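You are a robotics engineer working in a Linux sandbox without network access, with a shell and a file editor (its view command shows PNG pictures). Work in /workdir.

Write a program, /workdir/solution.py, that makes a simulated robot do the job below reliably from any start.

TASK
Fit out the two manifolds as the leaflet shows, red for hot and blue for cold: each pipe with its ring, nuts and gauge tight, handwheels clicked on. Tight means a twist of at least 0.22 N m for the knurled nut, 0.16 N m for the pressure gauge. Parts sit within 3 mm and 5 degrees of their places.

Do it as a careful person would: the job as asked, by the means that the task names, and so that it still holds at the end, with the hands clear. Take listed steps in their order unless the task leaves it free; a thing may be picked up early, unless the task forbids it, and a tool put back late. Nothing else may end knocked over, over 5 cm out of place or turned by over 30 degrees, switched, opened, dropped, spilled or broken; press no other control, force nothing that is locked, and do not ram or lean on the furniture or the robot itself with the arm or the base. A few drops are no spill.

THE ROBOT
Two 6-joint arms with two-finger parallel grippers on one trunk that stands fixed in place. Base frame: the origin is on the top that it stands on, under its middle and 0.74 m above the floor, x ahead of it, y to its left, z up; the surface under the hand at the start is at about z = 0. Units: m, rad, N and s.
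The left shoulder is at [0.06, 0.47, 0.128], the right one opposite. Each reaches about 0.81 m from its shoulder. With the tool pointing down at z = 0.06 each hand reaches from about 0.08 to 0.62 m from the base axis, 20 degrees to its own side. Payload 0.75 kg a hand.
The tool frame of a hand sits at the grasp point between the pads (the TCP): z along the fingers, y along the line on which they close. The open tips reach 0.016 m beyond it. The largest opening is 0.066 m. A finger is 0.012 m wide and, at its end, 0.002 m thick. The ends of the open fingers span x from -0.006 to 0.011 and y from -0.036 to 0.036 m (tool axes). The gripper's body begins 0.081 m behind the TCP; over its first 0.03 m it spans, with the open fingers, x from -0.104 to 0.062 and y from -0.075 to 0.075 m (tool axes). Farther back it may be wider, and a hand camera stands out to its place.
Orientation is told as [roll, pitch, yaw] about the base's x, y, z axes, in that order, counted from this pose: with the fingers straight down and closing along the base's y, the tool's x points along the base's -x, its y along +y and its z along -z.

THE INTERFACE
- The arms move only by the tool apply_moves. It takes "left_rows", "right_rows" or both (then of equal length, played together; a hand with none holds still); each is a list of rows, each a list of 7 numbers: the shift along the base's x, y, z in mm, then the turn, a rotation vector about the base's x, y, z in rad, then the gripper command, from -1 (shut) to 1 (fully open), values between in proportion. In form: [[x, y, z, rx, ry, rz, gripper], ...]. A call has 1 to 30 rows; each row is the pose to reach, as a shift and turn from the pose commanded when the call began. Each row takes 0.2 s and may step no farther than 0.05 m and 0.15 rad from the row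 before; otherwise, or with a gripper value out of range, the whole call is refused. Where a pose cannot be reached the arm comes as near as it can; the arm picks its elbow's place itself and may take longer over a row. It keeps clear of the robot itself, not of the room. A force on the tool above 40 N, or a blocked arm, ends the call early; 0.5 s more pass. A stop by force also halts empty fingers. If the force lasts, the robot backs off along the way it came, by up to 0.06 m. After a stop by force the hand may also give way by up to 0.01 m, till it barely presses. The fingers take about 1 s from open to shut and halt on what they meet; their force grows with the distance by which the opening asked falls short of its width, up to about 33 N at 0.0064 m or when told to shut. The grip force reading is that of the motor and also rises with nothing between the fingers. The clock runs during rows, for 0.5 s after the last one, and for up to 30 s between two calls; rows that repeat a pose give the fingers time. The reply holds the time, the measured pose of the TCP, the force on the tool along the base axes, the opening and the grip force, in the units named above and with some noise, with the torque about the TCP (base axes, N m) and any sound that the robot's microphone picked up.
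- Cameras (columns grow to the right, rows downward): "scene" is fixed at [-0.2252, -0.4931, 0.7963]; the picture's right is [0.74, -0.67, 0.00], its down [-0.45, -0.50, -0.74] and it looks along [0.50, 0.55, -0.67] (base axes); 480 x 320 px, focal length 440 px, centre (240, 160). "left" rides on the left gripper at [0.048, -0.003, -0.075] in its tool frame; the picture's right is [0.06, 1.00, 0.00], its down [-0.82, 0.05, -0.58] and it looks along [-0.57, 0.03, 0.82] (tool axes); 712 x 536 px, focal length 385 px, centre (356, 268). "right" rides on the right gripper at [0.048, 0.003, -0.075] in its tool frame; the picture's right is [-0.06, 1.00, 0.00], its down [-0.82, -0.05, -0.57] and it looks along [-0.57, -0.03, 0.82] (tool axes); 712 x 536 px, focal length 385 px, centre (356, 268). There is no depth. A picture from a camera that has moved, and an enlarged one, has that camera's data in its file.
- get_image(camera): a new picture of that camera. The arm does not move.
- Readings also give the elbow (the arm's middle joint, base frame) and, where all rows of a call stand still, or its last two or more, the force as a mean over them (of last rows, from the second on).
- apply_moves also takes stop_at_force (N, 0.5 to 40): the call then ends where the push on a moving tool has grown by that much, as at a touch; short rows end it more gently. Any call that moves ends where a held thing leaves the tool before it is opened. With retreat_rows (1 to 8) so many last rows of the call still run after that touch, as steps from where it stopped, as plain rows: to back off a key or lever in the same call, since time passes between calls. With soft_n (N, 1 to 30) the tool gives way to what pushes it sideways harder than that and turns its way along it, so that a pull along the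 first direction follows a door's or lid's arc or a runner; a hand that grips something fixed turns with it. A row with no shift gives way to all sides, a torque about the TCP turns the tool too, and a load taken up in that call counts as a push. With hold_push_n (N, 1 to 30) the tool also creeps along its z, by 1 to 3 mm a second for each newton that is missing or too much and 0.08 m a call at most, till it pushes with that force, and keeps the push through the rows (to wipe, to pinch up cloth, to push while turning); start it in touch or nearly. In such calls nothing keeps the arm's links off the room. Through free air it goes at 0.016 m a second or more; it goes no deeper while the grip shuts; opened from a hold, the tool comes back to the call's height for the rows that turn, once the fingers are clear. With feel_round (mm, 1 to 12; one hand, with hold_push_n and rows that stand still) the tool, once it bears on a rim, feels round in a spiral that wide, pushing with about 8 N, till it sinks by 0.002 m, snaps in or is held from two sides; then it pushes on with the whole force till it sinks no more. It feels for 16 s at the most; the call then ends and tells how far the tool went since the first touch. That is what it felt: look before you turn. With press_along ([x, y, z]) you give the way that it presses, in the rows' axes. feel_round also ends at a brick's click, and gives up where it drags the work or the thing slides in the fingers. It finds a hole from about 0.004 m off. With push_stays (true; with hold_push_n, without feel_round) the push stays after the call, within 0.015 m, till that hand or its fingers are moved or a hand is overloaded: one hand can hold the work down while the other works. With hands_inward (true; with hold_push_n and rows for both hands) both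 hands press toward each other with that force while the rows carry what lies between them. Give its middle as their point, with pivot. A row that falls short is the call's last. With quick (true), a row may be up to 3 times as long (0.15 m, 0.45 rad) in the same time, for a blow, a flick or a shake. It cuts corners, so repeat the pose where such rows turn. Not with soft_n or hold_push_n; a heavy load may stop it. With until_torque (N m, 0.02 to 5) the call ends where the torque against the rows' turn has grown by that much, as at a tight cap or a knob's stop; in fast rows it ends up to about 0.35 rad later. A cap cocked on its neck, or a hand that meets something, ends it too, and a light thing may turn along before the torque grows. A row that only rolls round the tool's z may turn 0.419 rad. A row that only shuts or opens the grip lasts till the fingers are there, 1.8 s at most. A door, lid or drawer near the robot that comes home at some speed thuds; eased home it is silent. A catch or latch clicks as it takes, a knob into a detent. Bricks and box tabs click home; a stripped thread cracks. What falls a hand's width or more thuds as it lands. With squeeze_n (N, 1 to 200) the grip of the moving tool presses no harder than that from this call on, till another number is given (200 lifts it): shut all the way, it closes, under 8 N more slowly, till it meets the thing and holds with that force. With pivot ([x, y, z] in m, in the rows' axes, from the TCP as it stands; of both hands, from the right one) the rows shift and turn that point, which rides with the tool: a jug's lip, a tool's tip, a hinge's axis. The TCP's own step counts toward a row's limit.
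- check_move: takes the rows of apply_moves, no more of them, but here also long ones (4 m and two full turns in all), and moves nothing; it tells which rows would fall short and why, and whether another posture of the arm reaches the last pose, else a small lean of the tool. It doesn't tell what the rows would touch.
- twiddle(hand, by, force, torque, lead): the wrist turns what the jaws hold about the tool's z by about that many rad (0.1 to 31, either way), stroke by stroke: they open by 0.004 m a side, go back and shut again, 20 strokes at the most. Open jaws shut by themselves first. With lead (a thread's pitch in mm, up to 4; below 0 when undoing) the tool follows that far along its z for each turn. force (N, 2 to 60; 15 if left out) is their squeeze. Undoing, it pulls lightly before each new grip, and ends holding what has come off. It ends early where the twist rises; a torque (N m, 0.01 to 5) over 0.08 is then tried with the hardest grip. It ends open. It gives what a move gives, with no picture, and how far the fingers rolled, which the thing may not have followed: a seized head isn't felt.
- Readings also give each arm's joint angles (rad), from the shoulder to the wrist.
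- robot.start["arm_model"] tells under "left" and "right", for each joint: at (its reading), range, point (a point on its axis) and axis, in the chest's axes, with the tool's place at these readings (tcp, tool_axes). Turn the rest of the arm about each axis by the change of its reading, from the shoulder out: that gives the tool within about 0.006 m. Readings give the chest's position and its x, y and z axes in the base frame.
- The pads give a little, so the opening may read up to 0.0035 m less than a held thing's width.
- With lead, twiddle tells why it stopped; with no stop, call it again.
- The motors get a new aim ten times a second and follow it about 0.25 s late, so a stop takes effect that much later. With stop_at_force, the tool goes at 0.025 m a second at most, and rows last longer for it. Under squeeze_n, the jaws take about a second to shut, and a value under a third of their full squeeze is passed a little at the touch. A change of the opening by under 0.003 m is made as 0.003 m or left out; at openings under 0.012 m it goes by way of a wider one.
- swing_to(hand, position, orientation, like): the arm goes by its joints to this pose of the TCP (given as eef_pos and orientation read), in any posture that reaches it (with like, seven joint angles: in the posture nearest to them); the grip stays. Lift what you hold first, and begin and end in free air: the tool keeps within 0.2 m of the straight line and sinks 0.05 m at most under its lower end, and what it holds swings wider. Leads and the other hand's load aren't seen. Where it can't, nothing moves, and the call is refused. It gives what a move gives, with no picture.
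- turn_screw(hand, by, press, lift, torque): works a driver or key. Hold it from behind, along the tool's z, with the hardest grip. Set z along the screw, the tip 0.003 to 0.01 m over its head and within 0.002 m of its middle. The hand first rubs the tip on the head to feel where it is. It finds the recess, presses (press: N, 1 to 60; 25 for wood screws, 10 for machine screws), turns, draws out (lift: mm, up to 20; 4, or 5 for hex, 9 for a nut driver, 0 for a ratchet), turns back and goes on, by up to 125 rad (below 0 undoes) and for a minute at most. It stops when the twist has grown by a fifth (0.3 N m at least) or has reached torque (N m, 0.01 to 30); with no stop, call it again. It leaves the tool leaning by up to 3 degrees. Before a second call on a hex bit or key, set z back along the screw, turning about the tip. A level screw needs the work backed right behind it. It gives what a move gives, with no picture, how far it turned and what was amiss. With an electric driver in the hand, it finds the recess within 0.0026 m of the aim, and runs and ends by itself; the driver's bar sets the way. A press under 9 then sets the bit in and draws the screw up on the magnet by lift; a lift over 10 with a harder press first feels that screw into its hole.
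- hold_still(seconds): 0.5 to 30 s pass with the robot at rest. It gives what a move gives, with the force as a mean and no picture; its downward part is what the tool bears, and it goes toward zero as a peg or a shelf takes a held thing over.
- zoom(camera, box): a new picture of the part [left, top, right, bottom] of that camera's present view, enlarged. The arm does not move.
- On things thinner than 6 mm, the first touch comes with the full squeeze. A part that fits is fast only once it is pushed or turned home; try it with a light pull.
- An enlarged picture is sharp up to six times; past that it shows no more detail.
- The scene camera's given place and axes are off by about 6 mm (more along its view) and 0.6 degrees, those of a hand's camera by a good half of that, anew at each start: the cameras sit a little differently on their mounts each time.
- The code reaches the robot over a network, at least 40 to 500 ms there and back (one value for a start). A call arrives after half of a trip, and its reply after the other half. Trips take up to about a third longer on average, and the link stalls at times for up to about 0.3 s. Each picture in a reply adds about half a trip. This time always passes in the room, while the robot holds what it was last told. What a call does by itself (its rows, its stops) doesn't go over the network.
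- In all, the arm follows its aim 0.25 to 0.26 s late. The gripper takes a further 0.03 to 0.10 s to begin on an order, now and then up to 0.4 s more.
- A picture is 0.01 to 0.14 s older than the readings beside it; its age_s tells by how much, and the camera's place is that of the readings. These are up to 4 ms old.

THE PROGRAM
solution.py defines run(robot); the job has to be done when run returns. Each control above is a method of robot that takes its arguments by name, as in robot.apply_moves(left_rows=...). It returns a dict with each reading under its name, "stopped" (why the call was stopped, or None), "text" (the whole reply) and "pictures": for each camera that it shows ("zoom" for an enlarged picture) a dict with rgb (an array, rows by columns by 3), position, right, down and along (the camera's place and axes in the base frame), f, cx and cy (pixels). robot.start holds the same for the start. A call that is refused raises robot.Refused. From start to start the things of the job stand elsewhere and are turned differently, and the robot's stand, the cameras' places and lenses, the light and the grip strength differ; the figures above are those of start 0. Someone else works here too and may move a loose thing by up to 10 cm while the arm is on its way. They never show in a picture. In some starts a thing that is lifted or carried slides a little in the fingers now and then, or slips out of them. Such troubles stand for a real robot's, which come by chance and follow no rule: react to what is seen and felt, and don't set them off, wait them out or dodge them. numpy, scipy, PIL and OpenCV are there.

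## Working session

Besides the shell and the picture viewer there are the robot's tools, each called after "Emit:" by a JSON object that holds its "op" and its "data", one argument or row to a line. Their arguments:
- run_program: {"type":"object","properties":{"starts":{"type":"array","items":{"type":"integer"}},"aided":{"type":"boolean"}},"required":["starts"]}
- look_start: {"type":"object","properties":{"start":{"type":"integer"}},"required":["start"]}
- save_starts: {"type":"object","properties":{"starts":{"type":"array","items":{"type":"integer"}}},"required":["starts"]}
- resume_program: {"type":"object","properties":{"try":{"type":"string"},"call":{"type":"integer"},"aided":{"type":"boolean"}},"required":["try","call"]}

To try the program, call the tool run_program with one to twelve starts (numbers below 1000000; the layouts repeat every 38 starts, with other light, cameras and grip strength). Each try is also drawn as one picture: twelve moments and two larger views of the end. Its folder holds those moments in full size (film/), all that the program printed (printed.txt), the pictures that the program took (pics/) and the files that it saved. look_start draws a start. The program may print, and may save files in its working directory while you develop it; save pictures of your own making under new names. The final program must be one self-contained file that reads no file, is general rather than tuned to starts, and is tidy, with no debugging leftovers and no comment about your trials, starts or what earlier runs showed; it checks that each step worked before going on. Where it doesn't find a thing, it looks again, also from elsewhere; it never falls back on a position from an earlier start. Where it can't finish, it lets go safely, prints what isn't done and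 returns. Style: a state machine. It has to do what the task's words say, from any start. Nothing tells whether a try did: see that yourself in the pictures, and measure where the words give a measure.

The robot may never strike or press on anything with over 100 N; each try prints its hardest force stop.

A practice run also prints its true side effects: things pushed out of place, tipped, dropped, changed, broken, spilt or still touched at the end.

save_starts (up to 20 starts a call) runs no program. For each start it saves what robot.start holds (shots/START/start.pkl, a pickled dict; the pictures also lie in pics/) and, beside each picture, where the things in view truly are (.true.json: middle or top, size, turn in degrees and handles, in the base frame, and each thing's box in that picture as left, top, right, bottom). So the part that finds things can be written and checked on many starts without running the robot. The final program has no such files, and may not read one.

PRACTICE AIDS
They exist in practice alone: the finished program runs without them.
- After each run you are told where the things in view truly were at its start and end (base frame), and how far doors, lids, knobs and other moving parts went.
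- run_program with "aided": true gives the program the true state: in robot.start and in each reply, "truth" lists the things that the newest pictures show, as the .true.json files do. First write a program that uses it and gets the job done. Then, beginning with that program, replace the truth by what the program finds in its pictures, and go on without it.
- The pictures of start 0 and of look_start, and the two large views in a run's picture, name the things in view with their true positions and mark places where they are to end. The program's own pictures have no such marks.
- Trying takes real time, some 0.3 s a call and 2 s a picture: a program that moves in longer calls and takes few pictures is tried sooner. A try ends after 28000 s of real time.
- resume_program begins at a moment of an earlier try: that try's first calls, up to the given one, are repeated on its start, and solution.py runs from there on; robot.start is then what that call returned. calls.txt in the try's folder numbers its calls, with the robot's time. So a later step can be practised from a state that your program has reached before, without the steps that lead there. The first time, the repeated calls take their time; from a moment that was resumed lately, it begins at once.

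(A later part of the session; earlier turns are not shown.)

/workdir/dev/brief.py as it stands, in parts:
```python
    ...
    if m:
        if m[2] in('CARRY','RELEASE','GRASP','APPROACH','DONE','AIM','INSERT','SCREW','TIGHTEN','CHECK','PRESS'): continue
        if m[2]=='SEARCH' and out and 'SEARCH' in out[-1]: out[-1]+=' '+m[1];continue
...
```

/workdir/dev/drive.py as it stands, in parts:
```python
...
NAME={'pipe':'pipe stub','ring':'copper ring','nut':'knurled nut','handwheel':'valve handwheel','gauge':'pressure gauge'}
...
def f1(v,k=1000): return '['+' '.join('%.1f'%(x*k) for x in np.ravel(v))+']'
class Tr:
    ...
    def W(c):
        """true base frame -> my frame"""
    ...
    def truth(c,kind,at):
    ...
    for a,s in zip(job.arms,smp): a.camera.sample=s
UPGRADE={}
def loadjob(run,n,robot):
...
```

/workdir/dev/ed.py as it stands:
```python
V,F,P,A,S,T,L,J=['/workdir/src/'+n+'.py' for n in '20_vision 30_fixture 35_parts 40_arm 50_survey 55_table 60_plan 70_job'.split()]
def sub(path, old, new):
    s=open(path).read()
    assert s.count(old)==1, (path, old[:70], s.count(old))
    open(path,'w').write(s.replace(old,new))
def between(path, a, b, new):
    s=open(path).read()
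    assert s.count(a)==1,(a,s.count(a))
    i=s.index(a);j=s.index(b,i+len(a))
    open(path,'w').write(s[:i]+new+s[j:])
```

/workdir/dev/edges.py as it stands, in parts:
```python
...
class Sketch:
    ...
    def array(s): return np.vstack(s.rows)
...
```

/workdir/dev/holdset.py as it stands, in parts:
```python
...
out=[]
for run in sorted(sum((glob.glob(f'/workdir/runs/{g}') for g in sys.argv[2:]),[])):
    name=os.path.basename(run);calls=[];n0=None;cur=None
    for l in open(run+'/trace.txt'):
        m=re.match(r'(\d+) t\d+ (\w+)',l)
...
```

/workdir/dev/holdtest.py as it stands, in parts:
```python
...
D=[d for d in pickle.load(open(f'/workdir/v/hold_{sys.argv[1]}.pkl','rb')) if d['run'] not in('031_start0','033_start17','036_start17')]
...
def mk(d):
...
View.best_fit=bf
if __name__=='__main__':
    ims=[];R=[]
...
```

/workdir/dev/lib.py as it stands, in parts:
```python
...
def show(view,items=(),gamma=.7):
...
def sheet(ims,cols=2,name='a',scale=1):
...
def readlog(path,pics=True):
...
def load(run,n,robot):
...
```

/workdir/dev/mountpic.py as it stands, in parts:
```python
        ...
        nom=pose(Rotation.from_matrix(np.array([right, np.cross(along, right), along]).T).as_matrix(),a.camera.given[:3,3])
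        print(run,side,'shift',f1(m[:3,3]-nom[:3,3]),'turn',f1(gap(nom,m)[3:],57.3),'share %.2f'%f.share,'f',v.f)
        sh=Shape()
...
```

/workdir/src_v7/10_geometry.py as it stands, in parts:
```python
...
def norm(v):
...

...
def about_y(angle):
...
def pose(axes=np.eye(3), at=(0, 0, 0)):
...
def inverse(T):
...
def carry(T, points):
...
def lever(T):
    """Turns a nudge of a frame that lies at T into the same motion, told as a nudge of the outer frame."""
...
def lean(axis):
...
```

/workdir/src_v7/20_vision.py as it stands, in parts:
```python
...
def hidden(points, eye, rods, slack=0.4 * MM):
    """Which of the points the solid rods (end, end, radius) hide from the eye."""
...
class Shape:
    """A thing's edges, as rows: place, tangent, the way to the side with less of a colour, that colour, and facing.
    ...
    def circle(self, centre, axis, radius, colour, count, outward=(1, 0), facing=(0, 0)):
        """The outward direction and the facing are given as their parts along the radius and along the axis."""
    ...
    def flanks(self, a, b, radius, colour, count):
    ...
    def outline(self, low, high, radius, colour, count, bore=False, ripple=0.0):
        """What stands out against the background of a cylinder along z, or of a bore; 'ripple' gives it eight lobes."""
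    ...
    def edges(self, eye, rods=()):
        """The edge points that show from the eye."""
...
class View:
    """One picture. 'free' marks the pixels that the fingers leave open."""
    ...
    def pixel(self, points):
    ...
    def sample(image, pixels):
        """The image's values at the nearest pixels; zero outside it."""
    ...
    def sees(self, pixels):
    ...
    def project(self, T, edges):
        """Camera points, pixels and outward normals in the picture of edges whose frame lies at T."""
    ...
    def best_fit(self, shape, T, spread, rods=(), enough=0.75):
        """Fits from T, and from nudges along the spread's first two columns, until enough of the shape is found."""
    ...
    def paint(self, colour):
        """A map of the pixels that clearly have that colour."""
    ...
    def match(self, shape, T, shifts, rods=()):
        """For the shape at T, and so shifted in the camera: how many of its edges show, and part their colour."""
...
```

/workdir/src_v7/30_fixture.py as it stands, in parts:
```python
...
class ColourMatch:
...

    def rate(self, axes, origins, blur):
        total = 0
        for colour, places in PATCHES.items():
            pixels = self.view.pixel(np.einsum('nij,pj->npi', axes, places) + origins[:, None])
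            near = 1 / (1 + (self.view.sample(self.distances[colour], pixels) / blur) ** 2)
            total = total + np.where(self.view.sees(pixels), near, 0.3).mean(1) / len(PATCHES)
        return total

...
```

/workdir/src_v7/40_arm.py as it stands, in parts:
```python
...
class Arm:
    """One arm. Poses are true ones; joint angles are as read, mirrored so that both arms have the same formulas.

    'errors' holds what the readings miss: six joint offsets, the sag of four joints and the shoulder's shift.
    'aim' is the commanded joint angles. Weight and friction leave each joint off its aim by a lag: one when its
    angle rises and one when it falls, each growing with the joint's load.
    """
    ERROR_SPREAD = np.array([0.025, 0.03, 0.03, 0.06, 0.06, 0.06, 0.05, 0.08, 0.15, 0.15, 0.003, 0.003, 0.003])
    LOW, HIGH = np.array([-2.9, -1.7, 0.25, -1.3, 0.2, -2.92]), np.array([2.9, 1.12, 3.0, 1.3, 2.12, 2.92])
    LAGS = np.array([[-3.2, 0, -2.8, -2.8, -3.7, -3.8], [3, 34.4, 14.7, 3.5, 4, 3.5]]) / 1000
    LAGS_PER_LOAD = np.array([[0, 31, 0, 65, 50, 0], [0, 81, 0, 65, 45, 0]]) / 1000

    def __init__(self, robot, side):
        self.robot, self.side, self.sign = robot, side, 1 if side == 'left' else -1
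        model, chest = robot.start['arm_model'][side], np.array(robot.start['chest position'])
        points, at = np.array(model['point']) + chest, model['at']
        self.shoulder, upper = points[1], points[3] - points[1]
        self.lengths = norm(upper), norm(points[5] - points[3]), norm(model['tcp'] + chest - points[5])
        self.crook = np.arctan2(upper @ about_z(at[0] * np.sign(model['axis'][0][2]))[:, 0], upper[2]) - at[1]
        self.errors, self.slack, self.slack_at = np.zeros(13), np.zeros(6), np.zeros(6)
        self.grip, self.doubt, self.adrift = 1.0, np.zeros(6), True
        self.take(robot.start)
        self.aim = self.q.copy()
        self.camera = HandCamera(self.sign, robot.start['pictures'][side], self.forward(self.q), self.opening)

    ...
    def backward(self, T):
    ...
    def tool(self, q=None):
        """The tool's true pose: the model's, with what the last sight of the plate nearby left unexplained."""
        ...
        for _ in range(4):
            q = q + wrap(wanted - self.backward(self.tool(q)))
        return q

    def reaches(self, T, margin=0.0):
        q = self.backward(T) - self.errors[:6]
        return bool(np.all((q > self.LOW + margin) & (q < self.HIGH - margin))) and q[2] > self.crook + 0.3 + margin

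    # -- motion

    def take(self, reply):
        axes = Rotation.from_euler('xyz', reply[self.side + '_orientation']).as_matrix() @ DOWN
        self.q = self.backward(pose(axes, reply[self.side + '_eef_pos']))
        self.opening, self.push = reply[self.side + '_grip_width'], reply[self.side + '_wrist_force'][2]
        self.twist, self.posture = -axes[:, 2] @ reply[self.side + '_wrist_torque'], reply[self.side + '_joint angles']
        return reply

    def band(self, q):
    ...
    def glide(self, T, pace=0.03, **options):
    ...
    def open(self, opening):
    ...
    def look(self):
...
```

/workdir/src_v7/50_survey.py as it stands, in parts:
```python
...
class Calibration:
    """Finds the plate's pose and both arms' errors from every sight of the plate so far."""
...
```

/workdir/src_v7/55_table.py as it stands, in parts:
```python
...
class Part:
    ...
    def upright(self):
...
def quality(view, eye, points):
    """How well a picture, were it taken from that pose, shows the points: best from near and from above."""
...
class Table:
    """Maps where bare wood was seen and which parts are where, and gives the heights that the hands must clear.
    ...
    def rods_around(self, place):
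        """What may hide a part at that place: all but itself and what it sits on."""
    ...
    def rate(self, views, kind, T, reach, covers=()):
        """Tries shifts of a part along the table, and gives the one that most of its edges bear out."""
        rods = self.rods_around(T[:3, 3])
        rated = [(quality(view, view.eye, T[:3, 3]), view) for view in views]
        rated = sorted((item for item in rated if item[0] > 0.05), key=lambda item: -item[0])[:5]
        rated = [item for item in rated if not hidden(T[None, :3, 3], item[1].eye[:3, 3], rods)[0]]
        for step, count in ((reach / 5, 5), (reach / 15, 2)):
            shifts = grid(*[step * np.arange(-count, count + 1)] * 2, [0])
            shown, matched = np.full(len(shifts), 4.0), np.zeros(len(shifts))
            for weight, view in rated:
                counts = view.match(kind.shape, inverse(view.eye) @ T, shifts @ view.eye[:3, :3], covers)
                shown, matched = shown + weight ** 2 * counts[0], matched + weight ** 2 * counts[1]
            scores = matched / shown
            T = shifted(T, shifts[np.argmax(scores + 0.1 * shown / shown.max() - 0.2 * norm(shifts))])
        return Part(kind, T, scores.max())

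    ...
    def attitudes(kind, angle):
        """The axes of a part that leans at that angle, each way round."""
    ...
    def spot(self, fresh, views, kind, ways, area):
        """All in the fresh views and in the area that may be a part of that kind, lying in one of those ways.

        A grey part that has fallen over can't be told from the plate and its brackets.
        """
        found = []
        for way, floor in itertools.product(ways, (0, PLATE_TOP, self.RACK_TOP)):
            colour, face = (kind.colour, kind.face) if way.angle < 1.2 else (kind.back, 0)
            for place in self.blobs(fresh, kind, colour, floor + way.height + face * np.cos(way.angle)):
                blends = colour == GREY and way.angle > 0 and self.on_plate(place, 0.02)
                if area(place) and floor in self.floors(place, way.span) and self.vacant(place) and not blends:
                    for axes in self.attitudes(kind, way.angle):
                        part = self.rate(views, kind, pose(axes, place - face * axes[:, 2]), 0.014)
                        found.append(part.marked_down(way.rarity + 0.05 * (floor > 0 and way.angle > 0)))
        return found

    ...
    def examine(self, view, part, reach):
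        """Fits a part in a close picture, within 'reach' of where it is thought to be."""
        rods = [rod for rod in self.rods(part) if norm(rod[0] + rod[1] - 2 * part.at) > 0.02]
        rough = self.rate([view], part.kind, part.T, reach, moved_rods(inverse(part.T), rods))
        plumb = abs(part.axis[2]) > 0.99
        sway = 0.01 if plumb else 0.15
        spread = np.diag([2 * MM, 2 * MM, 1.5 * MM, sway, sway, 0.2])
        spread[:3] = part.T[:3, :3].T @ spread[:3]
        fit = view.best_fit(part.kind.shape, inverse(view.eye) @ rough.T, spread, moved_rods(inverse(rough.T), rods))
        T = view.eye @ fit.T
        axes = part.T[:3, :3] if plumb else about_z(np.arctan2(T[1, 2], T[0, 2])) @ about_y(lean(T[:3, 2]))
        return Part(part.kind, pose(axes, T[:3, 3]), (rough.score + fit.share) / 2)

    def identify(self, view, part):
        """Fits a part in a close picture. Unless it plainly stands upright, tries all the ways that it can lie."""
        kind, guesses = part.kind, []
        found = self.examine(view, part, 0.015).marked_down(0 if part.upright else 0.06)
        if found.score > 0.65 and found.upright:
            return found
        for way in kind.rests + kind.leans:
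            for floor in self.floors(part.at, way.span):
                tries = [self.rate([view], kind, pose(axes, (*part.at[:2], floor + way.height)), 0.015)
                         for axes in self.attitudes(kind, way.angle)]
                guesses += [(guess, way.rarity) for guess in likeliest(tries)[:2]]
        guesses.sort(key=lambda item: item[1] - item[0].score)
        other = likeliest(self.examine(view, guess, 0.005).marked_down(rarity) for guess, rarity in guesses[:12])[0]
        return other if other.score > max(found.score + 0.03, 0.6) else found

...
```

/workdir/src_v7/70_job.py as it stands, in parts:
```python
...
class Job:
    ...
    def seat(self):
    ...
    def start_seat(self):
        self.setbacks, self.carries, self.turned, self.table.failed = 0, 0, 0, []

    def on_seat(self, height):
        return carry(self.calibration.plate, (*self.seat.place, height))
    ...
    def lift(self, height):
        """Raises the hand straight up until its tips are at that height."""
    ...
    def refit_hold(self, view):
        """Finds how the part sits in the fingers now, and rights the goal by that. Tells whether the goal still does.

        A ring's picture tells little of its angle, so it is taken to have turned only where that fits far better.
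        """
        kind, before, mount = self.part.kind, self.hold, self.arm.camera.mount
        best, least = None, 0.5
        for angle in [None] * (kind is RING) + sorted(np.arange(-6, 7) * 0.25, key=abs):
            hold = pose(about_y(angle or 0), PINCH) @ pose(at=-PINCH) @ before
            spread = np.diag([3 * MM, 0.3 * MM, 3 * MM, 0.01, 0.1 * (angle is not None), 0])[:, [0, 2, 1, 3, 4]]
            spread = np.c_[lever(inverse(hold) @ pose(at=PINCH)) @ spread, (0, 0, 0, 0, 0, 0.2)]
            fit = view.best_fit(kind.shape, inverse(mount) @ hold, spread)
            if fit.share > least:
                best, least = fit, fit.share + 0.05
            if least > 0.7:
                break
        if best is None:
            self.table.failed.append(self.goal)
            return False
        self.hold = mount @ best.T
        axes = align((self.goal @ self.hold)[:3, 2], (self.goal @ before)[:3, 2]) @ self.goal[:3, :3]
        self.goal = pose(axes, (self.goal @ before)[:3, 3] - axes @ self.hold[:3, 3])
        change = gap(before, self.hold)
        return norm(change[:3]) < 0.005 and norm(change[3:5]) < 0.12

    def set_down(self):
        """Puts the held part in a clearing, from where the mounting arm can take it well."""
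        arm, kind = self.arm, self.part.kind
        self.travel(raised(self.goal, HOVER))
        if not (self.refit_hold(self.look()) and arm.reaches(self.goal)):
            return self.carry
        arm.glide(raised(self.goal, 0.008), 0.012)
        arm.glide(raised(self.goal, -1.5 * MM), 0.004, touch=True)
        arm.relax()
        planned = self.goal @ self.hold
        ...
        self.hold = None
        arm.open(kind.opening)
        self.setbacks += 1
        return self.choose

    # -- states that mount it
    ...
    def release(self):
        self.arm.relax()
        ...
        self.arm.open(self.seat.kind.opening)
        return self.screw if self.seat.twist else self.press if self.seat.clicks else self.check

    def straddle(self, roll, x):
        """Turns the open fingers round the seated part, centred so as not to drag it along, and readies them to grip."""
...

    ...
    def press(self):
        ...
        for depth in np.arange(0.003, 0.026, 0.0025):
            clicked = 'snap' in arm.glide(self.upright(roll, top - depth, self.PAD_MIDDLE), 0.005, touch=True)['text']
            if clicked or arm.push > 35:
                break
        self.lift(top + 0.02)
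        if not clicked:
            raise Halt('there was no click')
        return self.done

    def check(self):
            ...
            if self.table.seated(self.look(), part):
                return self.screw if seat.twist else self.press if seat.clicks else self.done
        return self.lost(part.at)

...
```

```bash
cd /workdir/dev; cat > holdpert.py <<'E'
from holdtest import *
rng=np.random.default_rng(0)
for name,ang,dz in (('none',0,0),('slide2',0,2),('slide4',0,4),('rot.3',.3,0),('rot.6',.6,1)):
    E=[]
    for d in D[::1 if name=='none' else 3]:
        j,v=mk(d);s=rng.choice([-1,1]);j.hold=pose(at=(0,0,-dz*MM))@pose(about_y(ang*s),PINCH)@pose(at=-PINCH)@d['hold'];j.refit_hold(v)
        sh=(j.hold-d['hold'])[:3,3]*1000;err=d['tool'][:3,:3].T@d['tme']+d['shift']-sh
        E.append([*err,57.3*np.arccos(min(1,j.hold[:3,2]@d['hold'][:3,2]))])
    E=np.array(E);print(name,len(E),'rms',np.sqrt((E**2).mean(0)),'n>2mm',(norm(E[:,:3])>2).sum(),'n>3mm',(norm(E[:,:3])>3).sum(),'n>10deg',(E[:,3]>10).sum())
E
python holdpert.py ring; python - <<'E'
from ed import *
between(J,'''        best, least = None, 0.5
        for angle in [None]''','''        if best is None:
            self.table.failed''','''        best, least = None, 0.5
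        for angle in [None] * (kind is RING) + sorted(np.arange(-6, 7) * 0.25, key=abs):
            unmoved, hold = angle is None, pose(about_y(angle or 0), PINCH) @ pose(at=-PINCH) @ before
            slide, swivel = (MM, 0) if unmoved else (3 * MM, 0.1)
            spread = np.diag([slide, 0.3 * MM, slide, 0.01, swivel, 0])[:, [0, 2, 1, 3, 4]]
            spread = np.c_[lever(inverse(hold) @ pose(at=PINCH)) @ spread, (0, 0, 0, 0, 0, 0.2)]
            fit = view.best_fit(kind.shape, inverse(mount) @ hold, spread, enough=0.6 if unmoved else 0.75)
            if fit.share > least:
                best, least = fit, fit.share + (0.2 if unmoved else 0.05)
            if best and best.share > 0.65:
                break
''')
sub(J,"A ring's picture tells little of its angle, so it is taken to have turned only where that fits far better.","A ring mirrors what is around it, so it is taken to have moved only where that fits far better.")
E
python holdpert.py ring
```

```text
none 128 rms [0.77 0.44 1.06 3.48] n>2mm 4 n>3mm 4 n>10deg 2
slide2 43 rms [0.68 0.42 0.91 5.55] n>2mm 2 n>3mm 1 n>10deg 1
slide4 43 rms [0.67 0.42 0.92 5.63] n>2mm 2 n>3mm 2 n>10deg 1
rot.3 43 rms [ 1.92  0.44  2.74 11.96] n>2mm 15 n>3mm 13 n>10deg 18
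rot.6 43 rms [ 0.83  0.43  1.87 18.03] n>2mm 14 n>3mm 6 n>10deg 15
none 128 rms [0.65 0.44 0.52 1.28] n>2mm 2 n>3mm 0 n>10deg 1
slide2 43 rms [0.59 0.42 0.55 0.09] n>2mm 0 n>3mm 0 n>10deg 0
slide4 43 rms [0.55 0.44 0.98 0.44] n>2mm 1 n>3mm 0 n>10deg 0
rot.3 43 rms [1.13 0.44 1.49 9.78] n>2mm 4 n>3mm 2 n>10deg 10
rot.6 43 rms [ 0.77  0.43  1.55 17.8 ] n>2mm 9 n>3mm 2 n>10deg 14
```

```bash
cd /workdir/dev; python - <<'E'
from lib import *
import re,collections
C=collections.Counter();F=[]
for run in sorted(glob.glob('/workdir/runs/03[1367]_*/log.pkl')):
    st={};seat=''
    for l in open(run[:-7]+'trace.txt'):
        m=re.match(r'(\d+) t\d+ (\w+) \w ?(.*)',l)
        if m:
            if m[2]=='CHOOSE': seat=m[3].split(' on')[0].split(' ')[-1]
            st[int(m[1])+1]=(m[2],seat)
    cur=None;prev=None
    for n,name,kw,r in readlog(run,False):
        cur=st.get(n,cur)
        if not isinstance(r,dict) or 'text' not in r: continue
        for l in r['text'].split('\n'):
            if l.startswith('heard'):
                C[l,cur]+=1
                if 'snap' in l and cur[0]=='PRESS': F.append((prev,r['left_wrist_force'][2]))
        if 'left_wrist_force' in r: prev=r['left_wrist_force'][2]
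for k,v in C.most_common(): print(k,v)
F=np.array(F);print(np.percentile(F,[0,10,50,90,97,100],0).T)
E
```

```text
('heard: snap', ('PRESS', 'handwheel')) 70
('heard: thud', ('AIM', 'pipe')) 10
('heard: thud', ('AIM', 'ring')) 10
('heard: thud', ('AIM', 'nut')) 6
('heard: thud', ('AIM', 'handwheel')) 5
('heard: thud', ('SET_DOWN', 'nut')) 3
('heard: thud, thud', ('AIM', 'pipe')) 2
('heard: thud', ('SET_DOWN', 'gauge')) 2
('heard: thud', ('RELEASE', 'pipe')) 1
('heard: thud', ('AIM', 'gauge')) 1
('heard: thud', ('SET_DOWN', 'handwheel')) 1
[[19.1  22.31 24.8  27.9  28.29 29.2 ]
 [ 3.7  23.79 27.6  30.21 31.36 33.7 ]]
```

```bash
cd /workdir/dev; python - <<'E'
from ed import *
sub(A,"        self.grip, self.doubt, self.adrift = 1.0, np.zeros(6), True\n","        self.grip, self.doubt, self.adrift, self.clicked = 1.0, np.zeros(6), True, False\n")
sub(A,"reply[self.side + '_joint angles']\n        return reply","reply[self.side + '_joint angles']\n        self.clicked |= 'snap' in reply['text']\n        return reply")
between(A,"    def reaches(self","    # -- motion",'''    def reaches(self, T, margin=0.0):
        """Whether the joints allow a pose, and the upper arm does not lean back sideways to where a wall may be."""
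        q = self.backward(T) - self.errors[:6]
        sideways = self.sign * self.lengths[0] * np.sin(min(q[1], 0)) * np.sin(q[0])
        within = np.all((q > self.LOW + margin) & (q < self.HIGH - margin))
        return bool(within and q[2] > self.crook + 0.3 + margin and sideways < self.MOST_LEAN)

''')
sub(A,"    LAGS = np.array([[-3.2","    MOST_LEAN = 0.105\n    LAGS = np.array([[-3.2")
sub(J,"self.table.failed = 0, 0, 0, []\n","self.table.failed = 0, 0, 0, []\n        self.mounter.clicked = False\n")
sub(J,"        return self.screw if self.seat.twist else self.press if self.seat.clicks else self.check\n","        return self.fastening() or self.check\n")
sub(J,"                return self.screw if seat.twist else self.press if seat.clicks else self.done\n","                return self.fastening() or self.done\n")
sub(J,"    def straddle(self",'''    def fastening(self):
        """The state that makes the part fast on its seat, if it still needs one."""
        if self.seat.clicks and not self.arm.clicked:
            return self.press
        return self.screw if self.seat.twist else None

    def straddle(self''')
sub(J,'''            clicked = 'snap' in arm.glide(self.upright(roll, top - depth, self.PAD_MIDDLE), 0.005, touch=True)['text']
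            if clicked or arm.push > 35:''','''            arm.glide(self.upright(roll, top - depth, self.PAD_MIDDLE), 0.005, touch=True)
            if arm.clicked or arm.push > 35:''')
sub(J,"        if not clicked:\n","        if not arm.clicked:\n")
sub(J,"        arm.open(kind.opening)\n        self.setbacks += 1\n","        arm.open(kind.opening)\n        self.lift(arm.tool()[2, 3] + 0.02)\n        self.setbacks += 1\n")
between(T,"    def rate(self","        for step, count in",'''    def witnesses(self, views, place):
        """The few views that show a place best, each with its weight."""
        rods = self.rods_around(place)
        rated = sorted(((quality(view, view.eye, place), view) for view in views), key=lambda item: -item[0])[:5]
        return [(weight ** 2, view) for weight, view in rated
                if weight > 0.05 and not hidden(place[None], view.eye[:3, 3], rods)[0]]

    @staticmethod
    def rate(witnesses, kind, T, reach, covers=()):
        """Tries shifts of a part along the table, and gives the one that most of its edges bear out."""
''')
sub(T,"            for weight, view in rated:\n","            for weight, view in witnesses:\n")
sub(T,"shown + weight ** 2 * counts[0], matched + weight ** 2 * counts[1]","shown + weight * counts[0], matched + weight * counts[1]")
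sub(T,'''                    for axes in self.attitudes(kind, way.angle):
                        part = self.rate(views, kind,''','''                    witnesses = self.witnesses(views, place - face * Z)
                    for axes in self.attitudes(kind, way.angle):
                        part = self.rate(witnesses, kind,''')
sub(T,"self.rate([view], part.kind","self.rate([(1.5, view)], part.kind")
sub(T,"self.rate([view], kind","self.rate([(1.5, view)], kind")
E
python - <<'E'
from drive import *
class R: n=0;last={'time':0}
Tr.robot=R
import pickle
print(pickle.load(open('/workdir/shots/100/start.pkl','rb')).keys())
os.environ['S']='choose'
for n0,n in ((556,559),(564,567),(572,575)):
    job,st=loadjob('037_start18',n0,R);a=job.arms[1];a.clicked=False;print(a.lengths)
    for k,name,kw,rep in readlog('037_start18'):
        if name=='apply_moves' and 'right_rows' in kw: a.take(rep)
        if k==n: break
    class Rb:
        def get_image(s,camera): return rep
    a.robot=Rb();job.arm=a;part=job.table.loose[0];v=job.look();Tr.f=sys.stdout if 0 else None
    f=job.table.identify(v,part);print(f.score,f1(f.at-part.at),lean(f.axis))
E
```

```text
dict_keys(['stopped', 'text', 'time', 'left_eef_pos', 'left_orientation', 'left_wrist_force', 'left_wrist_torque', 'left_grip_width', 'left_gripper_force', 'left_joint angles', 'left_elbow', 'right_eef_pos', 'right_orientation', 'right_wrist_force', 'right_wrist_torque', 'right_grip_width', 'right_gripper_force', 'right_joint angles', 'right_elbow', 'chest position', 'chest axes', 'pictures', 'arm_model'])
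(np.float64(0.3059089080102114), np.float64(0.3000378309480323), np.float64(0.199803828792143))Traceback (most recent call last):
  File "<stdin>", line 14, in <module>
  File "/workdir/src/70_job.py", line 82, in look
    view, rods = self.arm.look(), []
                 ~~~~~~~~~~~~~^^
  File "/workdir/src/40_arm.py", line 294, in look
    view = View(self.robot.get_image(camera=self.side)['pictures'][self.side], self.camera.balance)
                ~~~~~~~~~~~~~~~~~~~~~~~~~~~~~~~~~~~~~~~~~~~~~~~~~~^^^^^^^^^^^
KeyError: 'right'
```

```bash
cd /workdir/dev; sed -i 's/^UPGRADE={}/UPGRADE={"job.arms":{"clicked":False}}/' drive.py; python - <<'E'
from drive import *
class R: n=0;last={'time':0}
Tr.robot=R
os.environ['S']='choose'
for n0,n in ((556,559),(564,567),(572,575)):
    job,st=loadjob('037_start18',n0,R);a=job.arms[0]
    for k,name,kw,rep in readlog('037_start18'):
        if name=='apply_moves' and 'left_rows' in kw: a.take(rep)
        if k==n: break
    class Rb:
        def get_image(s,camera): return rep
    a.robot=Rb();job.arm=a;part=job.table.loose[0];v=job.look();R.truth=rep['truth'];Tr.f=sys.stdout if n==559 else None
    f=job.table.identify(v,part);print(f.score,f1(f.at-part.at),lean(f.axis),Tr.truth(GAUGE,f.at))
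sheet([show(v,[(GAUGE.shape,inverse(v.eye)@f.T)])[:250,200:520]],1,scale=3)
E
```

```text
   examine 0 gauge s 0.45 moved [1.4 -4.9 -0.9] T-me [-2.2 4.5 0.9] tilt 180
   examine 0 gauge s 0.46 moved [-3.7 2.2 -0.8] T-me [-2.1 4.5 0.8] tilt 180
   examine 0 gauge s 0.37 moved [-2.1 2.6 -2.6] T-me [-10.6 12.1 -3.4] tilt 180
   examine 0 gauge s 0.26 moved [-2.4 -0.5 -2.5] T-me [-12.3 14.2 -3.5] tilt 180
   examine 0 gauge s 0.39 moved [-3.3 -1.4 0.8] T-me [1.6 2.1 -10.9] tilt 180
   examine 0 gauge s 0.33 moved [-1.1 -1.9 -1.6] T-me [-11.7 11.6 -8.5] tilt 180
   examine 0 gauge s 0.28 moved [-0.7 2.4 -0.3] T-me [-12.0 8.2 -11.4] tilt 180
   examine 0 gauge s 0.40 moved [-1.3 1.5 -1.4] T-me [0.5 -2.9 -6.0] tilt 180
   examine 0 gauge s 0.34 moved [3.7 5.0 1.3] T-me [-16.5 11.7 -13.5] tilt 180
   examine 0 gauge s 0.30 moved [2.9 -5.6 3.5] T-me [-15.6 19.2 -15.1] tilt 180
   examine 0 gauge s 0.27 moved [-0.5 -0.7 0.2] T-me [-5.2 13.4 -2.2] tilt 180
   examine 0 gauge s 0.26 moved [-0.5 -3.7 -0.4] T-me [-2.3 7.4 -1.6] tilt 180
   examine 0 gauge s 0.29 moved [-0.9 1.5 1.9] T-me [-11.9 11.1 -14.1] tilt 180
0.3887435750999429 [1.4 -4.9 -0.9] 3.141592653589793 T-me [-2.2 4.5 0.9] tilt 180
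0.5216113945578231 [-0.2 -1.3 -0.5] 3.141592653589793 T-me [-1.2 0.8 0.5] tilt 180
0.5230830424547446 [-0.2 -1.4 -0.1] 3.141592653589793 T-me [-1.2 0.9 0.1] tilt 180
```

View /workdir/v/a.png

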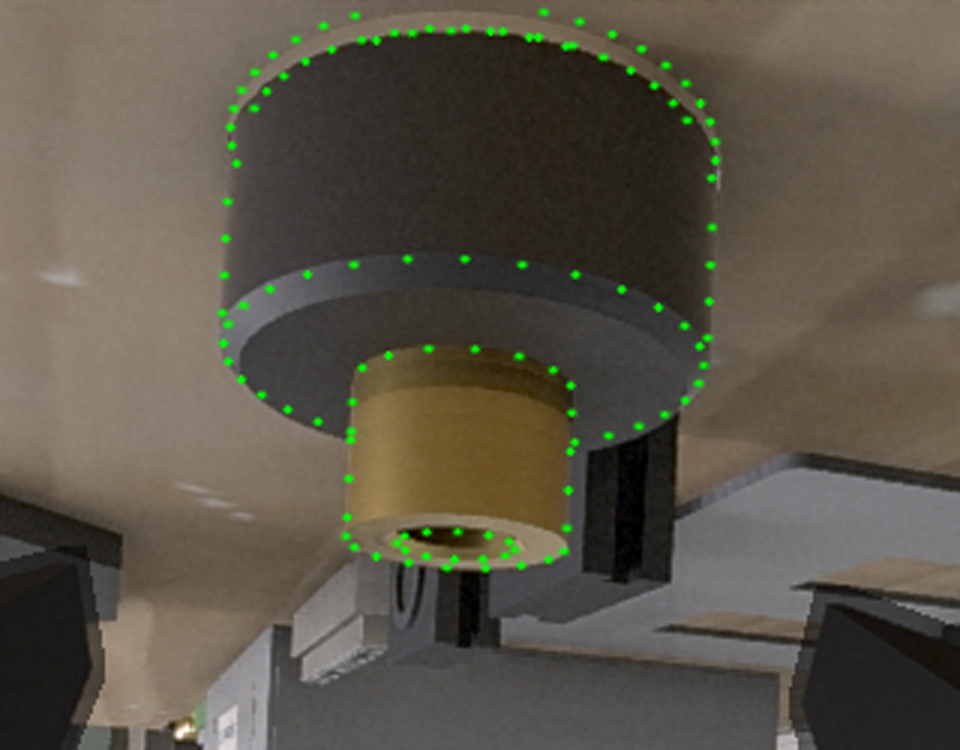

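```bash
cd /workdir/dev; python - <<'E'
from lib import *
for run,n0,nm in [('031_start20',435,'knurled nut'),('033_start17',569,'knurled nut'),('033_start24',458,'knurled nut'),('037_start17',204,'knurled nut'),('037_start57',456,'knurled nut'),('037_start59',406,'knurled nut'),('037_start18',548,'pressure gauge'),('037_start58',610,'pressure gauge'),('037_start64',718,'pressure gauge')]:
    print(run,end=' ');p0=None
    for n,name,kw,r in readlog(run,False):
        if n in (n0-1,n0,n0+1,n0+3,n0+6) and isinstance(r,dict):
            side='right' if 'right_rows' in kw else 'left'
            if p0 is None: p0=np.array(r[side+'_eef_pos']);print('ori',r[side+'_orientation'][:2],end=' ')
            ts=[t for t in r.get('truth') or [] if t['name']==nm]
            if ts: t=min(ts,key=lambda t:norm(np.array(t['centre'])-p0));print(n-n0,np.round((t['centre']-p0*(1,1,0))*1000).astype(int),t['tilt'],end=' | ')
        if n>n0+6: break
    print()
E
python brief.py 037_start64 700 770 | cut -c1-170
```

```text
031_start20 ori [-0.087, -0.552] -1 [-11 -14  13] 0 | 0 [-21 -10  13] 0 | 1 [-21 -10  13] 0 | 3 [-21 -10  13] 0 | 6 [-21 -10  13] 0 | 
033_start17 ori [-0.032, 0.002] -1 [-9 -8 13] 0 | 0 [  2 -11  13] 0 | 1 [  2 -11  13] 0 | 3 [  2 -11  13] 0 | 6 [  2 -11  13] 0 | 
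033_start24 ori [-0.005, -0.012] -1 [ 2 11 13] 0 | 0 [ 4 10 13] 0 | 1 [ 4 10 13] 0 | 3 [ 4 10 13] 0 | 6 [ 4 10 13] 0 | 
037_start17 ori [-0.005, 0.023] -1 [-5 -4 13] 0 | 0 [-2 -2 13] 0 | 1 [-2 -2 13] 0 | 3 [-2 -2 13] 0 | 6 [-2 -2 13] 0 | 
037_start57 ori [-0.028, -0.04] -1 [ 0 -8 13] 0 | 0 [ 1  2 13] 0 | 1 [ 1  2 13] 0 | 3 [ 1  2 13] 0 | 6 [ 1  2 13] 0 | 
037_start59 ori [0.018, -0.019] -1 [ 4  9 13] 0 | 0 [-15   9  13] 0 | 1 [-15   9  13] 0 | 3 [-15   9  13] 0 | 6 [-15   9  13] 0 | 
037_start18 ori [0.106, -0.728] -1 [ -2 -10  19] 0 | 0 [-100  -38   19] 180 | 1 [-100  -38   19] 180 | 3 [-100  -38   19] 180 | 6 [-100  -38   19] 180 | 
037_start58 ori [-0.018, -0.057] -1 [ 2 -9 19] 0 | 0 [ 2 -4 19] 0 | 1 [ 2 -4 19] 0 | 3 [ 2 -4 19] 0 | 6 [ 2 -4 19] 0 | 
037_start64 ori [-0.077, -0.236] -1 [-2 -4 19] 0 | 0 [27 54 23] 171 | 1 [34 49 19] 180 | 3 [34 49 19] 180 | 6 [34 49 19] 180 | 
711 t1304 CHOOSE l gauge on the cold manifold
   right [535.8 -180.4 19.0] tilt 0.20 q [0.6 0.7 1.2 -0.1 1.1 0.6] crowd 0.1
   ex 714 gauge s 0.77 moved [-0 0 0] T-me [0 1 -0] tilt 0
717 t1318 SET_DOWN r
   !! HALT 718 stopped in row 8 (right hand): the held thing left the tool; the commanded pose is now the measured one
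721 t1325 SEARCH r
   found gauge [575 -124 19] lean 3 s 0.68
725 t1331 CHOOSE r gauge on the cold manifold
   right [575.0 -124.5 19.0] tilt 0.74 q [0.4 0.9 1.0 0.8 1.1 1.6] crowd 1.3
   ex 727 gauge s 0.86 moved [-2 -3 1] T-me [-0 1 -1] tilt 180 || best 0.86 moved [-1 -0 1] T-me [-0 1 -1] tilt 180
731 t1357 SET_DOWN r
   hold 734 share 0.79 shift [0 0 0] turn 0 T-me [0 2 1] tilt 90
738 t1374 CHOOSE r gauge on the cold manifold
   left [164.7 194.7 25.0] tilt 0.03 q [-1.2 0.0 2.2 0.0 0.9 0.6] crowd 0.5
   ex 742 gauge s 0.66 moved [-6 4 -1] T-me [-0 0 1] tilt 91 || best 0.68 moved [-0 -2 -1] T-me [-0 0 1] tilt 91
742 t1389 CHOOSE l gauge on the cold manifold
   left [158.4 199.5 23.8] tilt 0.59 q [-0.9 -0.2 2.6 -1.0 0.5 -1.3] crowd 1.1
   ex 745 gauge s 0.68 moved [-0 0 -1] T-me [-0 -0 2] tilt 91 || best 0.66 moved [-1 0 -2] T-me [-0 -0 2] tilt 91
749 t1425 SET_DOWN l
   hold 751 share 0.15 shift [-1 0 2] turn 3 T-me [-3 0 1] tilt 1
755 t1444 CHOOSE l gauge on the cold manifold
   left [164.8 144.4 19.0] tilt 0.00 q [-1.3 0.1 2.1 -0.0 0.9 1.9] crowd 0.2
   ex 758 gauge s 0.92 moved [-4 -0 -0] T-me [-0 0 0] tilt 0
   hold 763 share 1.00 shift [0 0 -0] turn 0 T-me [-0 0 0] tilt 0
```

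```bash
cd /workdir/dev; cat > closeset.py <<'E'
"""closeset.py KIND RUNGLOB.. : every approach look at that kind, with the job's state and the truth -> v/close_KIND.pkl (list of run, choose call, look call)"""
from drive import *
import re
def cases(kind,globs):
    for run in sorted(sum((glob.glob(f'/workdir/runs/{g}') for g in globs),[])):
        name=os.path.basename(run);calls=[];state=None
        for l in open(run+'/trace.txt'):
            m=re.match(r'(\d+) t\d+ (\w+)',l)
            if m:
                state=m[2];first=True
                if state=='CHOOSE': n0=int(m[1])
            m=re.match(r'   examine (\d+) (.*?) s ',l)
            if m and state=='APPROACH' and first and kind in m[2]: calls.append((n0,int(m[1])))
            if m: first=False
        want={n:n0 for n0,n in calls};last={}
        for n,nm,kw,rep in readlog(name,False):
            if nm=='apply_moves' and isinstance(rep,dict): last=rep
            if n in want and (rep.get('pictures') if isinstance(rep,dict) else None): yield name,want[n],n,last,rep
class R: n=0;last={'time':0}
def setup(case):
    name,n0,n,last,rep=case;Tr.robot=R;os.environ['S']='choose';job,st=loadjob(name,n0,R)
    side=list(rep['pictures'])[0];a=job.arm=job.arms[side=='right'];a.take(last);p=rep['pictures'][side]
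    rep={**rep,'pictures':{side:{**p,'rgb':cv2.imdecode(p['rgb'],1)}}}
    class Rb:
        def get_image(s,camera): return rep
    a.robot=Rb();R.truth=rep['truth'];v=job.look();return job,v
if __name__=='__main__':
    out=[];kind=sys.argv[1]
    for case in cases(kind,sys.argv[2:]):
        try: job,v=setup(case)
        except Exception as e: print('skip',case[:3],repr(e)[:60]);continue
        tip=carry(job.arm.tool(),PINCH);part=min((p for p in job.table.loose if kind in p.kind.name),key=lambda p:norm(p.at-tip))
        ts=[(carry(Tr.W(),t['centre']),t['tilt']) for t in R.truth if t['name']==NAME[kind]]
        true=min(ts,key=lambda t:norm(t[0]-part.at)) if ts else (np.full(3,9.),-1)
        out.append(dict(case=case[:3],pic=case[4]['pictures'][job.arm.side],balance=v.balance,free=np.packbits(v.free),eye=v.eye,T=part.T,score=part.score,kind=part.kind.name,true=true,place=job.calibration.place,holes=job.table.holes,others=[(p.kind.name,p.T) for p in job.table.loose+job.table.mounted if p is not part]))
    pickle.dump(out,open(f'/workdir/v/close_{kind}.pkl','wb'));print(len(out))
E
cat > closeeval.py <<'E'
from lib import *
KINDS={k.name:k for k in [RING,NUT,GAUGE,*PIPES.values(),*WHEELS.values()]}
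class O: pass
def mk(d):
    v=View({**d['pic'],'rgb':cv2.imdecode(d['pic']['rgb'],1)},d['balance']);v.free=np.unpackbits(d['free'])[:v.free.size].reshape(v.free.shape);v.eye=d['eye']
    t=Table.__new__(Table);t.calibration=Calibration.__new__(Calibration);t.calibration.place=d['place'];t.holes=d['holes'];part=Part(KINDS[d['kind']],d['T'],d['score'])
    t.loose=[part];t.mounted=[Part(KINDS[k],T) for k,T in d['others']];return t,v,part
if __name__=='__main__':
    D=pickle.load(open(f'/workdir/v/close_{sys.argv[1]}.pkl','rb'));ims=[];G={}
    for d in D:
        t,v,part=mk(d);f=t.identify(v,part);at,tl=d['true'];err=(at-f.at)*1000;da=abs(np.degrees(lean(f.axis))-tl)
        real=norm(at-part.at)<.025;good=norm(err)<4 and da<12
        G.setdefault(('junk' if not real else int(round(tl/30)*30)),[]).append((f.score,good))
        if real and not(good and f.score>.52) or not real and f.score>.42:
            print(d['case'],'prior %.0f'%np.degrees(lean(part.axis)),'true',tl,'found %.0f s %.2f'%(np.degrees(lean(f.axis)),f.score),err.round(0))
            c=v.pixel(carry(inverse(v.eye),part.at)).astype(int);im=np.pad(show(v,[(f.kind.shape,inverse(v.eye)@f.T)]),((200,200),(200,200),(0,0)));r=int(part.kind.radius*6000)
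            ims.append(cv2.resize(im[c[1]+200-r:c[1]+200+r,c[0]+200-r:c[0]+200+r],(340,340),interpolation=cv2.INTER_CUBIC))
    for k,g in G.items(): g=np.array(g);print(k,len(g),'good',int(g[:,1].sum()),'scores',np.percentile(g[:,0],[0,20,50,100]))
    if ims: sheet(ims[:12],4)
E
python closeset.py gauge '037_*' '036_*' '033_*' | tail -3; python closeeval.py gauge; python - <<'E'
from ed import *
between(P,"    shape.circle(0.0204 * Z","    shape.outline(-0.019",'''    shape.circle(0.0204 * Z, Z, 0.0218, ANY, 40, facing=(0, 0.05))
    shape.circle(0.0165 * Z, Z, 0.0249, DARK, 32, (0, 1), (0, -0.05))
    for facing in ((0, 0.05), (-0.05, 0)):
        shape.circle(-0.0009 * Z, Z, 0.02475, DARK, 32, (1, -1), facing)
    shape.flanks(0 * Z, 0.015 * Z, 0.025, DARK, 4)
''')
E
python closeeval.py gauge; python holdtest.py gauge | cut -c1-150
```

```text
skip ('036_start74', 637, 639) AttributeError("'HandCamera' object has no attribute 'given_
skip ('036_start75', 601, 603) AttributeError("'HandCamera' object has no attribute 'given_
24
('037_start18', 556, 559) prior 180 true 180 found 180 s 0.39 [-2.  5.  1.]
0 14 good 14 scores [0.77 0.81 0.83 0.92]
180 4 good 3 scores [0.39 0.47 0.52 0.8 ]
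junk 2 good 0 scores [0.   0.02 0.05 0.1 ]
90 3 good 3 scores [0.58 0.6  0.62 0.64]
60 1 good 1 scores [0.77 0.77 0.77 0.77]
('037_start18', 556, 559) prior 180 true 180 found 180 s 0.51 [-1. -0.  0.]
('037_start18', 564, 567) prior 180 true 180 found 180 s 0.50 [-1.  1.  1.]
('037_start18', 572, 575) prior 180 true 180 found 180 s 0.51 [-1.  1.  0.]
0 14 good 14 scores [0.76 0.81 0.82 0.91]
180 4 good 4 scores [0.5  0.5  0.51 0.76]
junk 2 good 0 scores [0.   0.02 0.05 0.1 ]
90 3 good 3 scores [0.6  0.61 0.64 0.65]
60 1 good 1 scores [0.75 0.75 0.75 0.75]
033_start21 575 shift [ 0.49 -0.   -0.3 ] err [-3.19  1.01 -1.82] turn 0 [0.95] tilt 0.2
036_start40 661 shift [-0.73 -0.06 -1.09] err [ 0.43 -1.3   1.12] turn 3 [0.58 0.55 0.3 ] tilt 2.2
037_start59 638 shift [ 0.4  -0.06 -0.18] err [-2.44 -0.02 -1.97] turn 0 [0.92] tilt 0.2
35 shift rms [0.67 0.06 0.96] err rms [0.91 0.6  0.83]
0.0 7 shift [ 0.28  0.03 -0.25] err [ 0.01  0.11 -0.15] share [0.82 0.88 0.93]
0.2 9 shift [ 0.4   0.02 -0.11] err [-0.23  0.14 -0.42] share [0.81 0.82 0.92]
0.4 4 shift [0.33 0.02 0.57] err [-0.32  0.32  0.02] share [0.63 0.67 0.77]
0.6 2 shift [ 0.03 -0.07  0.73] err [ 0.61 -0.1   0.24] share [0.71 0.72 0.72]
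0.8 6 shift [-0.09  0.03  0.7 ] err [ 0.37  0.27 -0.17] share [0.6  0.61 0.74]
1.0 1 shift [-0.73 -0.05 -1.19] err [-0.13  0.84  0.01] share [0.6 0.6 0.6]
1.4 1 shift [ 0.48  0.1  -0.57] err [ 0.41 -0.57  2.06] share [0.8 0.8 0.8]
1.6 1 shift [ 0.69  0.06 -0.51] err [1.78 0.54 0.61] share [0.95 0.95 0.95]
1.8 1 shift [-0.11 -0.07 -0.59] err [-0.8  -1.21 -0.46] share [0.62 0.62 0.62]
2.2 1 shift [-0.73 -0.06 -1.09] err [ 0.43 -1.3   1.12] share [0.58 0.58 0.58]
2.4 2 shift [ 0.21  0.02 -0.25] err [-1.23  0.61  0.88] share [0.68 0.69 0.72]
```

```bash
cd /workdir/dev; python - <<'E'
from closeeval import *
D=pickle.load(open('/workdir/v/close_gauge.pkl','rb'));ims=[]
for d in D:
    if d['true'][1]>40 and norm(d['true'][0]-d['T'][:3,3])<.025:
        t,v,part=mk(d);f=t.identify(v,part);T=inverse(v.eye)@f.T
        E=GAUGE.shape.edges(inverse(T)[:3,3]);E=E[E[:,9]!=ANY];pts,px,nm=v.project(T,E);step=nm*(1+GAUGE.shape.blur*v.f/T[2,3]);col=E[:,9].astype(int)%ROUGH
        inn,out=((v.sample(v.labels,px+s*step)>>col)&1 for s in(-1,1));sh=v.sees(px)
        fit=v.fit(GAUGE.shape,T,np.diag([1e-4]*6),(2,))
        print(d['case'],d['true'][1],'share %.2f'%fit.share,{c:(int((sh&(col==c)).sum()),int((sh&(col==c)&(inn==1)).sum()),int((sh&(col==c)&(inn==1)&(out==0)).sum())) for c in set(col.tolist())})
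        im=show(v);im2=np.dstack([v.paint(GOLD),v.paint(DARK),v.paint(LIGHT)])*200
        for u,i,o in zip(px[sh],inn[sh],out[sh]): cv2.circle(im,tuple(u.round().astype(int)),1,(0,255,0) if i and not o else (255,0,0) if not i else (0,0,255),-1)
        c=v.pixel(T[:3,3]).astype(int);r=140
        ims+=[np.pad(i,((200,200),(200,200),(0,0)))[c[1]+200-r:c[1]+200+r,c[0]+200-r:c[0]+200+r] for i in (im,im2)]
sheet(ims,4,scale=1.1)
E
```

```text
('037_start18', 556, 559) 180 share 0.54 {2: (24, 14, 14), 3: (17, 0, 0), 4: (49, 34, 31)}
('037_start18', 564, 567) 180 share 0.51 {2: (24, 11, 11), 3: (16, 0, 0), 4: (49, 34, 30)}
('037_start18', 572, 575) 180 share 0.53 {2: (24, 12, 12), 3: (17, 0, 0), 4: (49, 36, 33)}
('037_start64', 725, 727) 180 share 0.61 {2: (24, 24, 24), 4: (53, 49, 49)}
('037_start64', 738, 742) 91 share 0.78 {2: (14, 7, 7), 3: (48, 7, 7), 4: (27, 21, 21)}
('037_start64', 742, 745) 91 share 0.90 {2: (16, 13, 13), 3: (48, 0, 0), 4: (26, 25, 25)}
('037_start68', 692, 694) 91 share 0.63 {2: (24, 20, 20), 3: (15, 0, 0), 4: (49, 42, 42)}
('037_start68', 706, 709) 53 share 0.90 {3: (48, 46, 43), 4: (25, 4, 4)}
```

View /workdir/v/a.png

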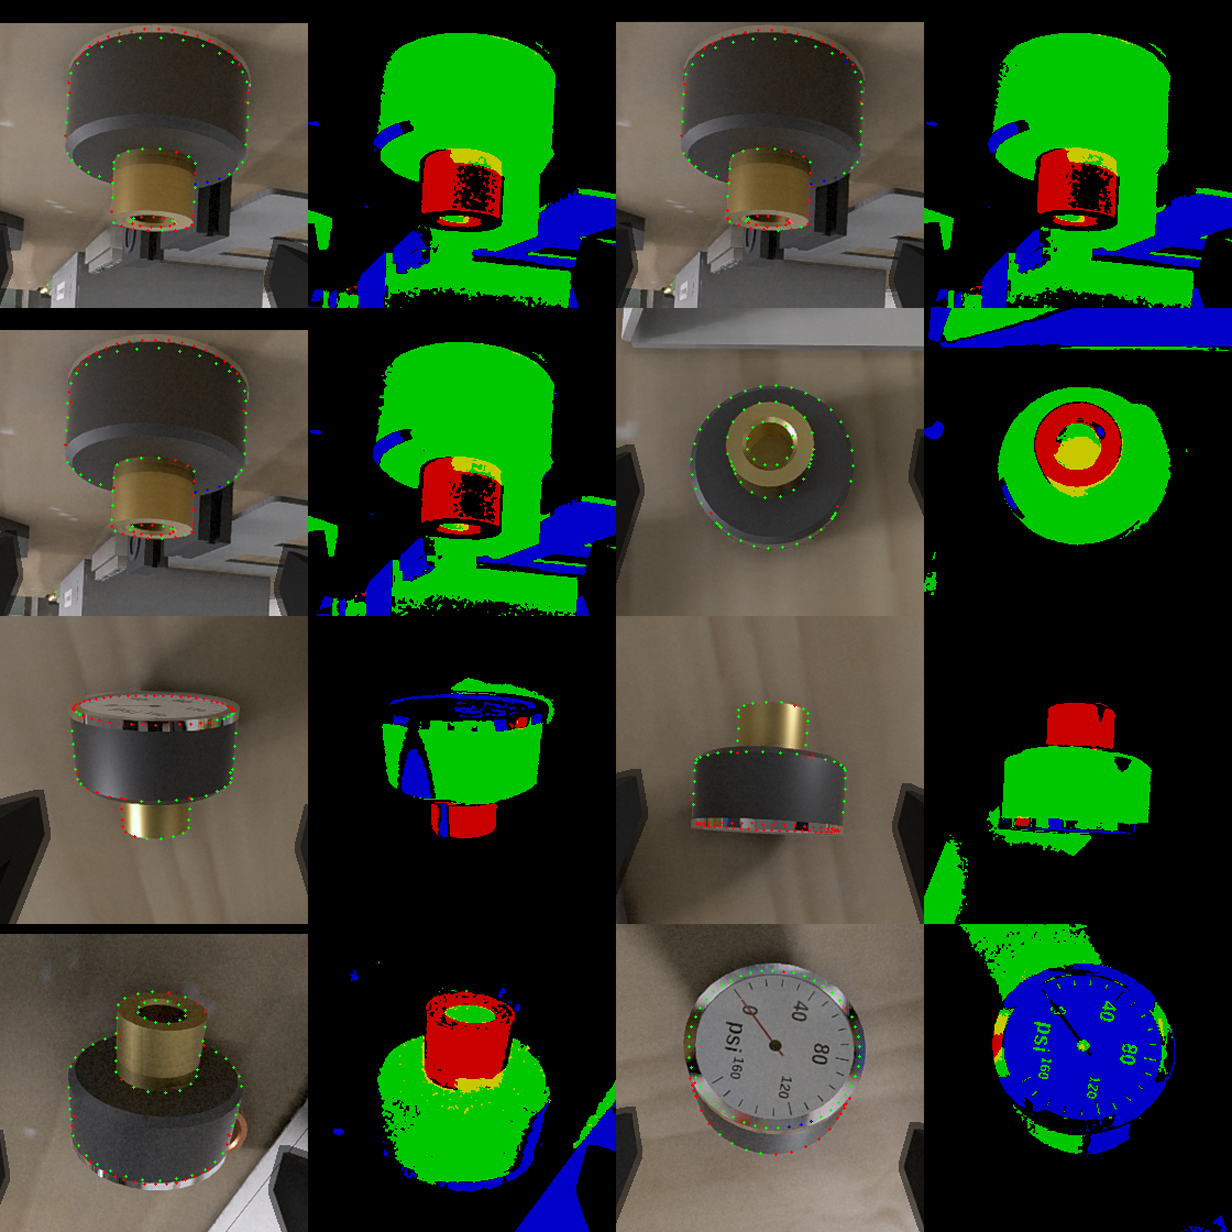

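```bash
cd /workdir/dev; cat > gfit.py <<'E'
from closeeval import *
D=pickle.load(open('/workdir/v/close_gauge.pkl','rb'));S=[]
for k,d in enumerate(D):
    if norm(d['true'][0]-d['T'][:3,3])<.025 and (d['true'][1]>40 or k%4==0):
        t,v,part=mk(d);f=t.identify(v,part);S.append((v,inverse(v.eye)@f.T,d['true'][1]))
p=dict(zb=16.5,rb=24.9,zk=-.9,rk=24.75,s0=-19,s1=-3,rs=11.5,bore=6.2,zt=20.5,rt=25.05,rf=25)
def mkshape(p):
    p={k:x*MM for k,x in p.items()};shape=Shape(3.5*MM)
    shape.rod(-0.001 * Z, 0.019 * Z, 0.0245);shape.rod(-0.019 * Z, 0 * Z, 0.011)
    shape.circle(p['zt'] * Z, Z, p['rt'], ANY, 48)
    shape.circle(0.0204 * Z, Z, 0.0218, ANY, 40, facing=(0, 0.05))
    shape.circle(p['zb'] * Z, Z, p['rb'], DARK, 32, (0, 1), (0, -0.05))
    for facing in ((0, 0.05), (-0.05, 0)): shape.circle(p['zk'] * Z, Z, p['rk'], DARK, 32, (1, -1), facing)
    shape.flanks(0 * Z, 0.015 * Z, p['rf'], DARK, 4);shape.outline(p['s0'], p['s1'], p['rs'], GOLD, 16)
    shape.circle((p['s0']-.0002) * Z, Z, p['bore'], DARK, 12);return shape
def sc(p):
    sh=mkshape(p);return np.array([v.fit(sh,T,np.diag([1e-3]*3+[.02,.02,1e-4]),(4,3,2,2)).share for v,T,_ in S])
best=sc(p);print(best,[s[2] for s in S])
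for it in range(3):
    for k in p:
        for dlt in (-1.2,-.6,-.25,.25,.6,1.2):
            q={**p,k:p[k]+dlt};s=sc(q)
            if s.mean()>best.mean()+.003: best,p=s,q
    print({k:round(x,2) for k,x in p.items()},best)
E
python gfit.py
```

```text
[0.86 0.6  0.62 0.61 0.82 0.96 0.67 0.74 0.88 0.88 0.6  0.89] [0, 180, 180, 180, 0, 0, 180, 91, 91, 0, 91, 53]
{'zb': 15.3, 'rb': 23.7, 'zk': -0.9, 'rk': 24.75, 's0': -19, 's1': -3, 'rs': 11.5, 'bore': 6.2, 'zt': 20.5, 'rt': 25.05, 'rf': 23.8} [0.92 0.72 0.74 0.72 0.86 0.98 0.76 0.74 0.87 0.89 0.73 0.92]
{'zb': 15.3, 'rb': 23.7, 'zk': -1.15, 'rk': 24.75, 's0': -19, 's1': -3, 'rs': 11.5, 'bore': 6.2, 'zt': 20.5, 'rt': 25.05, 'rf': 23.8} [0.92 0.75 0.79 0.72 0.86 0.97 0.77 0.74 0.88 0.89 0.73 0.93]
{'zb': 15.3, 'rb': 23.7, 'zk': -1.15, 'rk': 24.75, 's0': -19, 's1': -3, 'rs': 11.5, 'bore': 6.2, 'zt': 20.5, 'rt': 25.05, 'rf': 23.8} [0.92 0.75 0.79 0.72 0.86 0.97 0.77 0.74 0.88 0.89 0.73 0.93]
```

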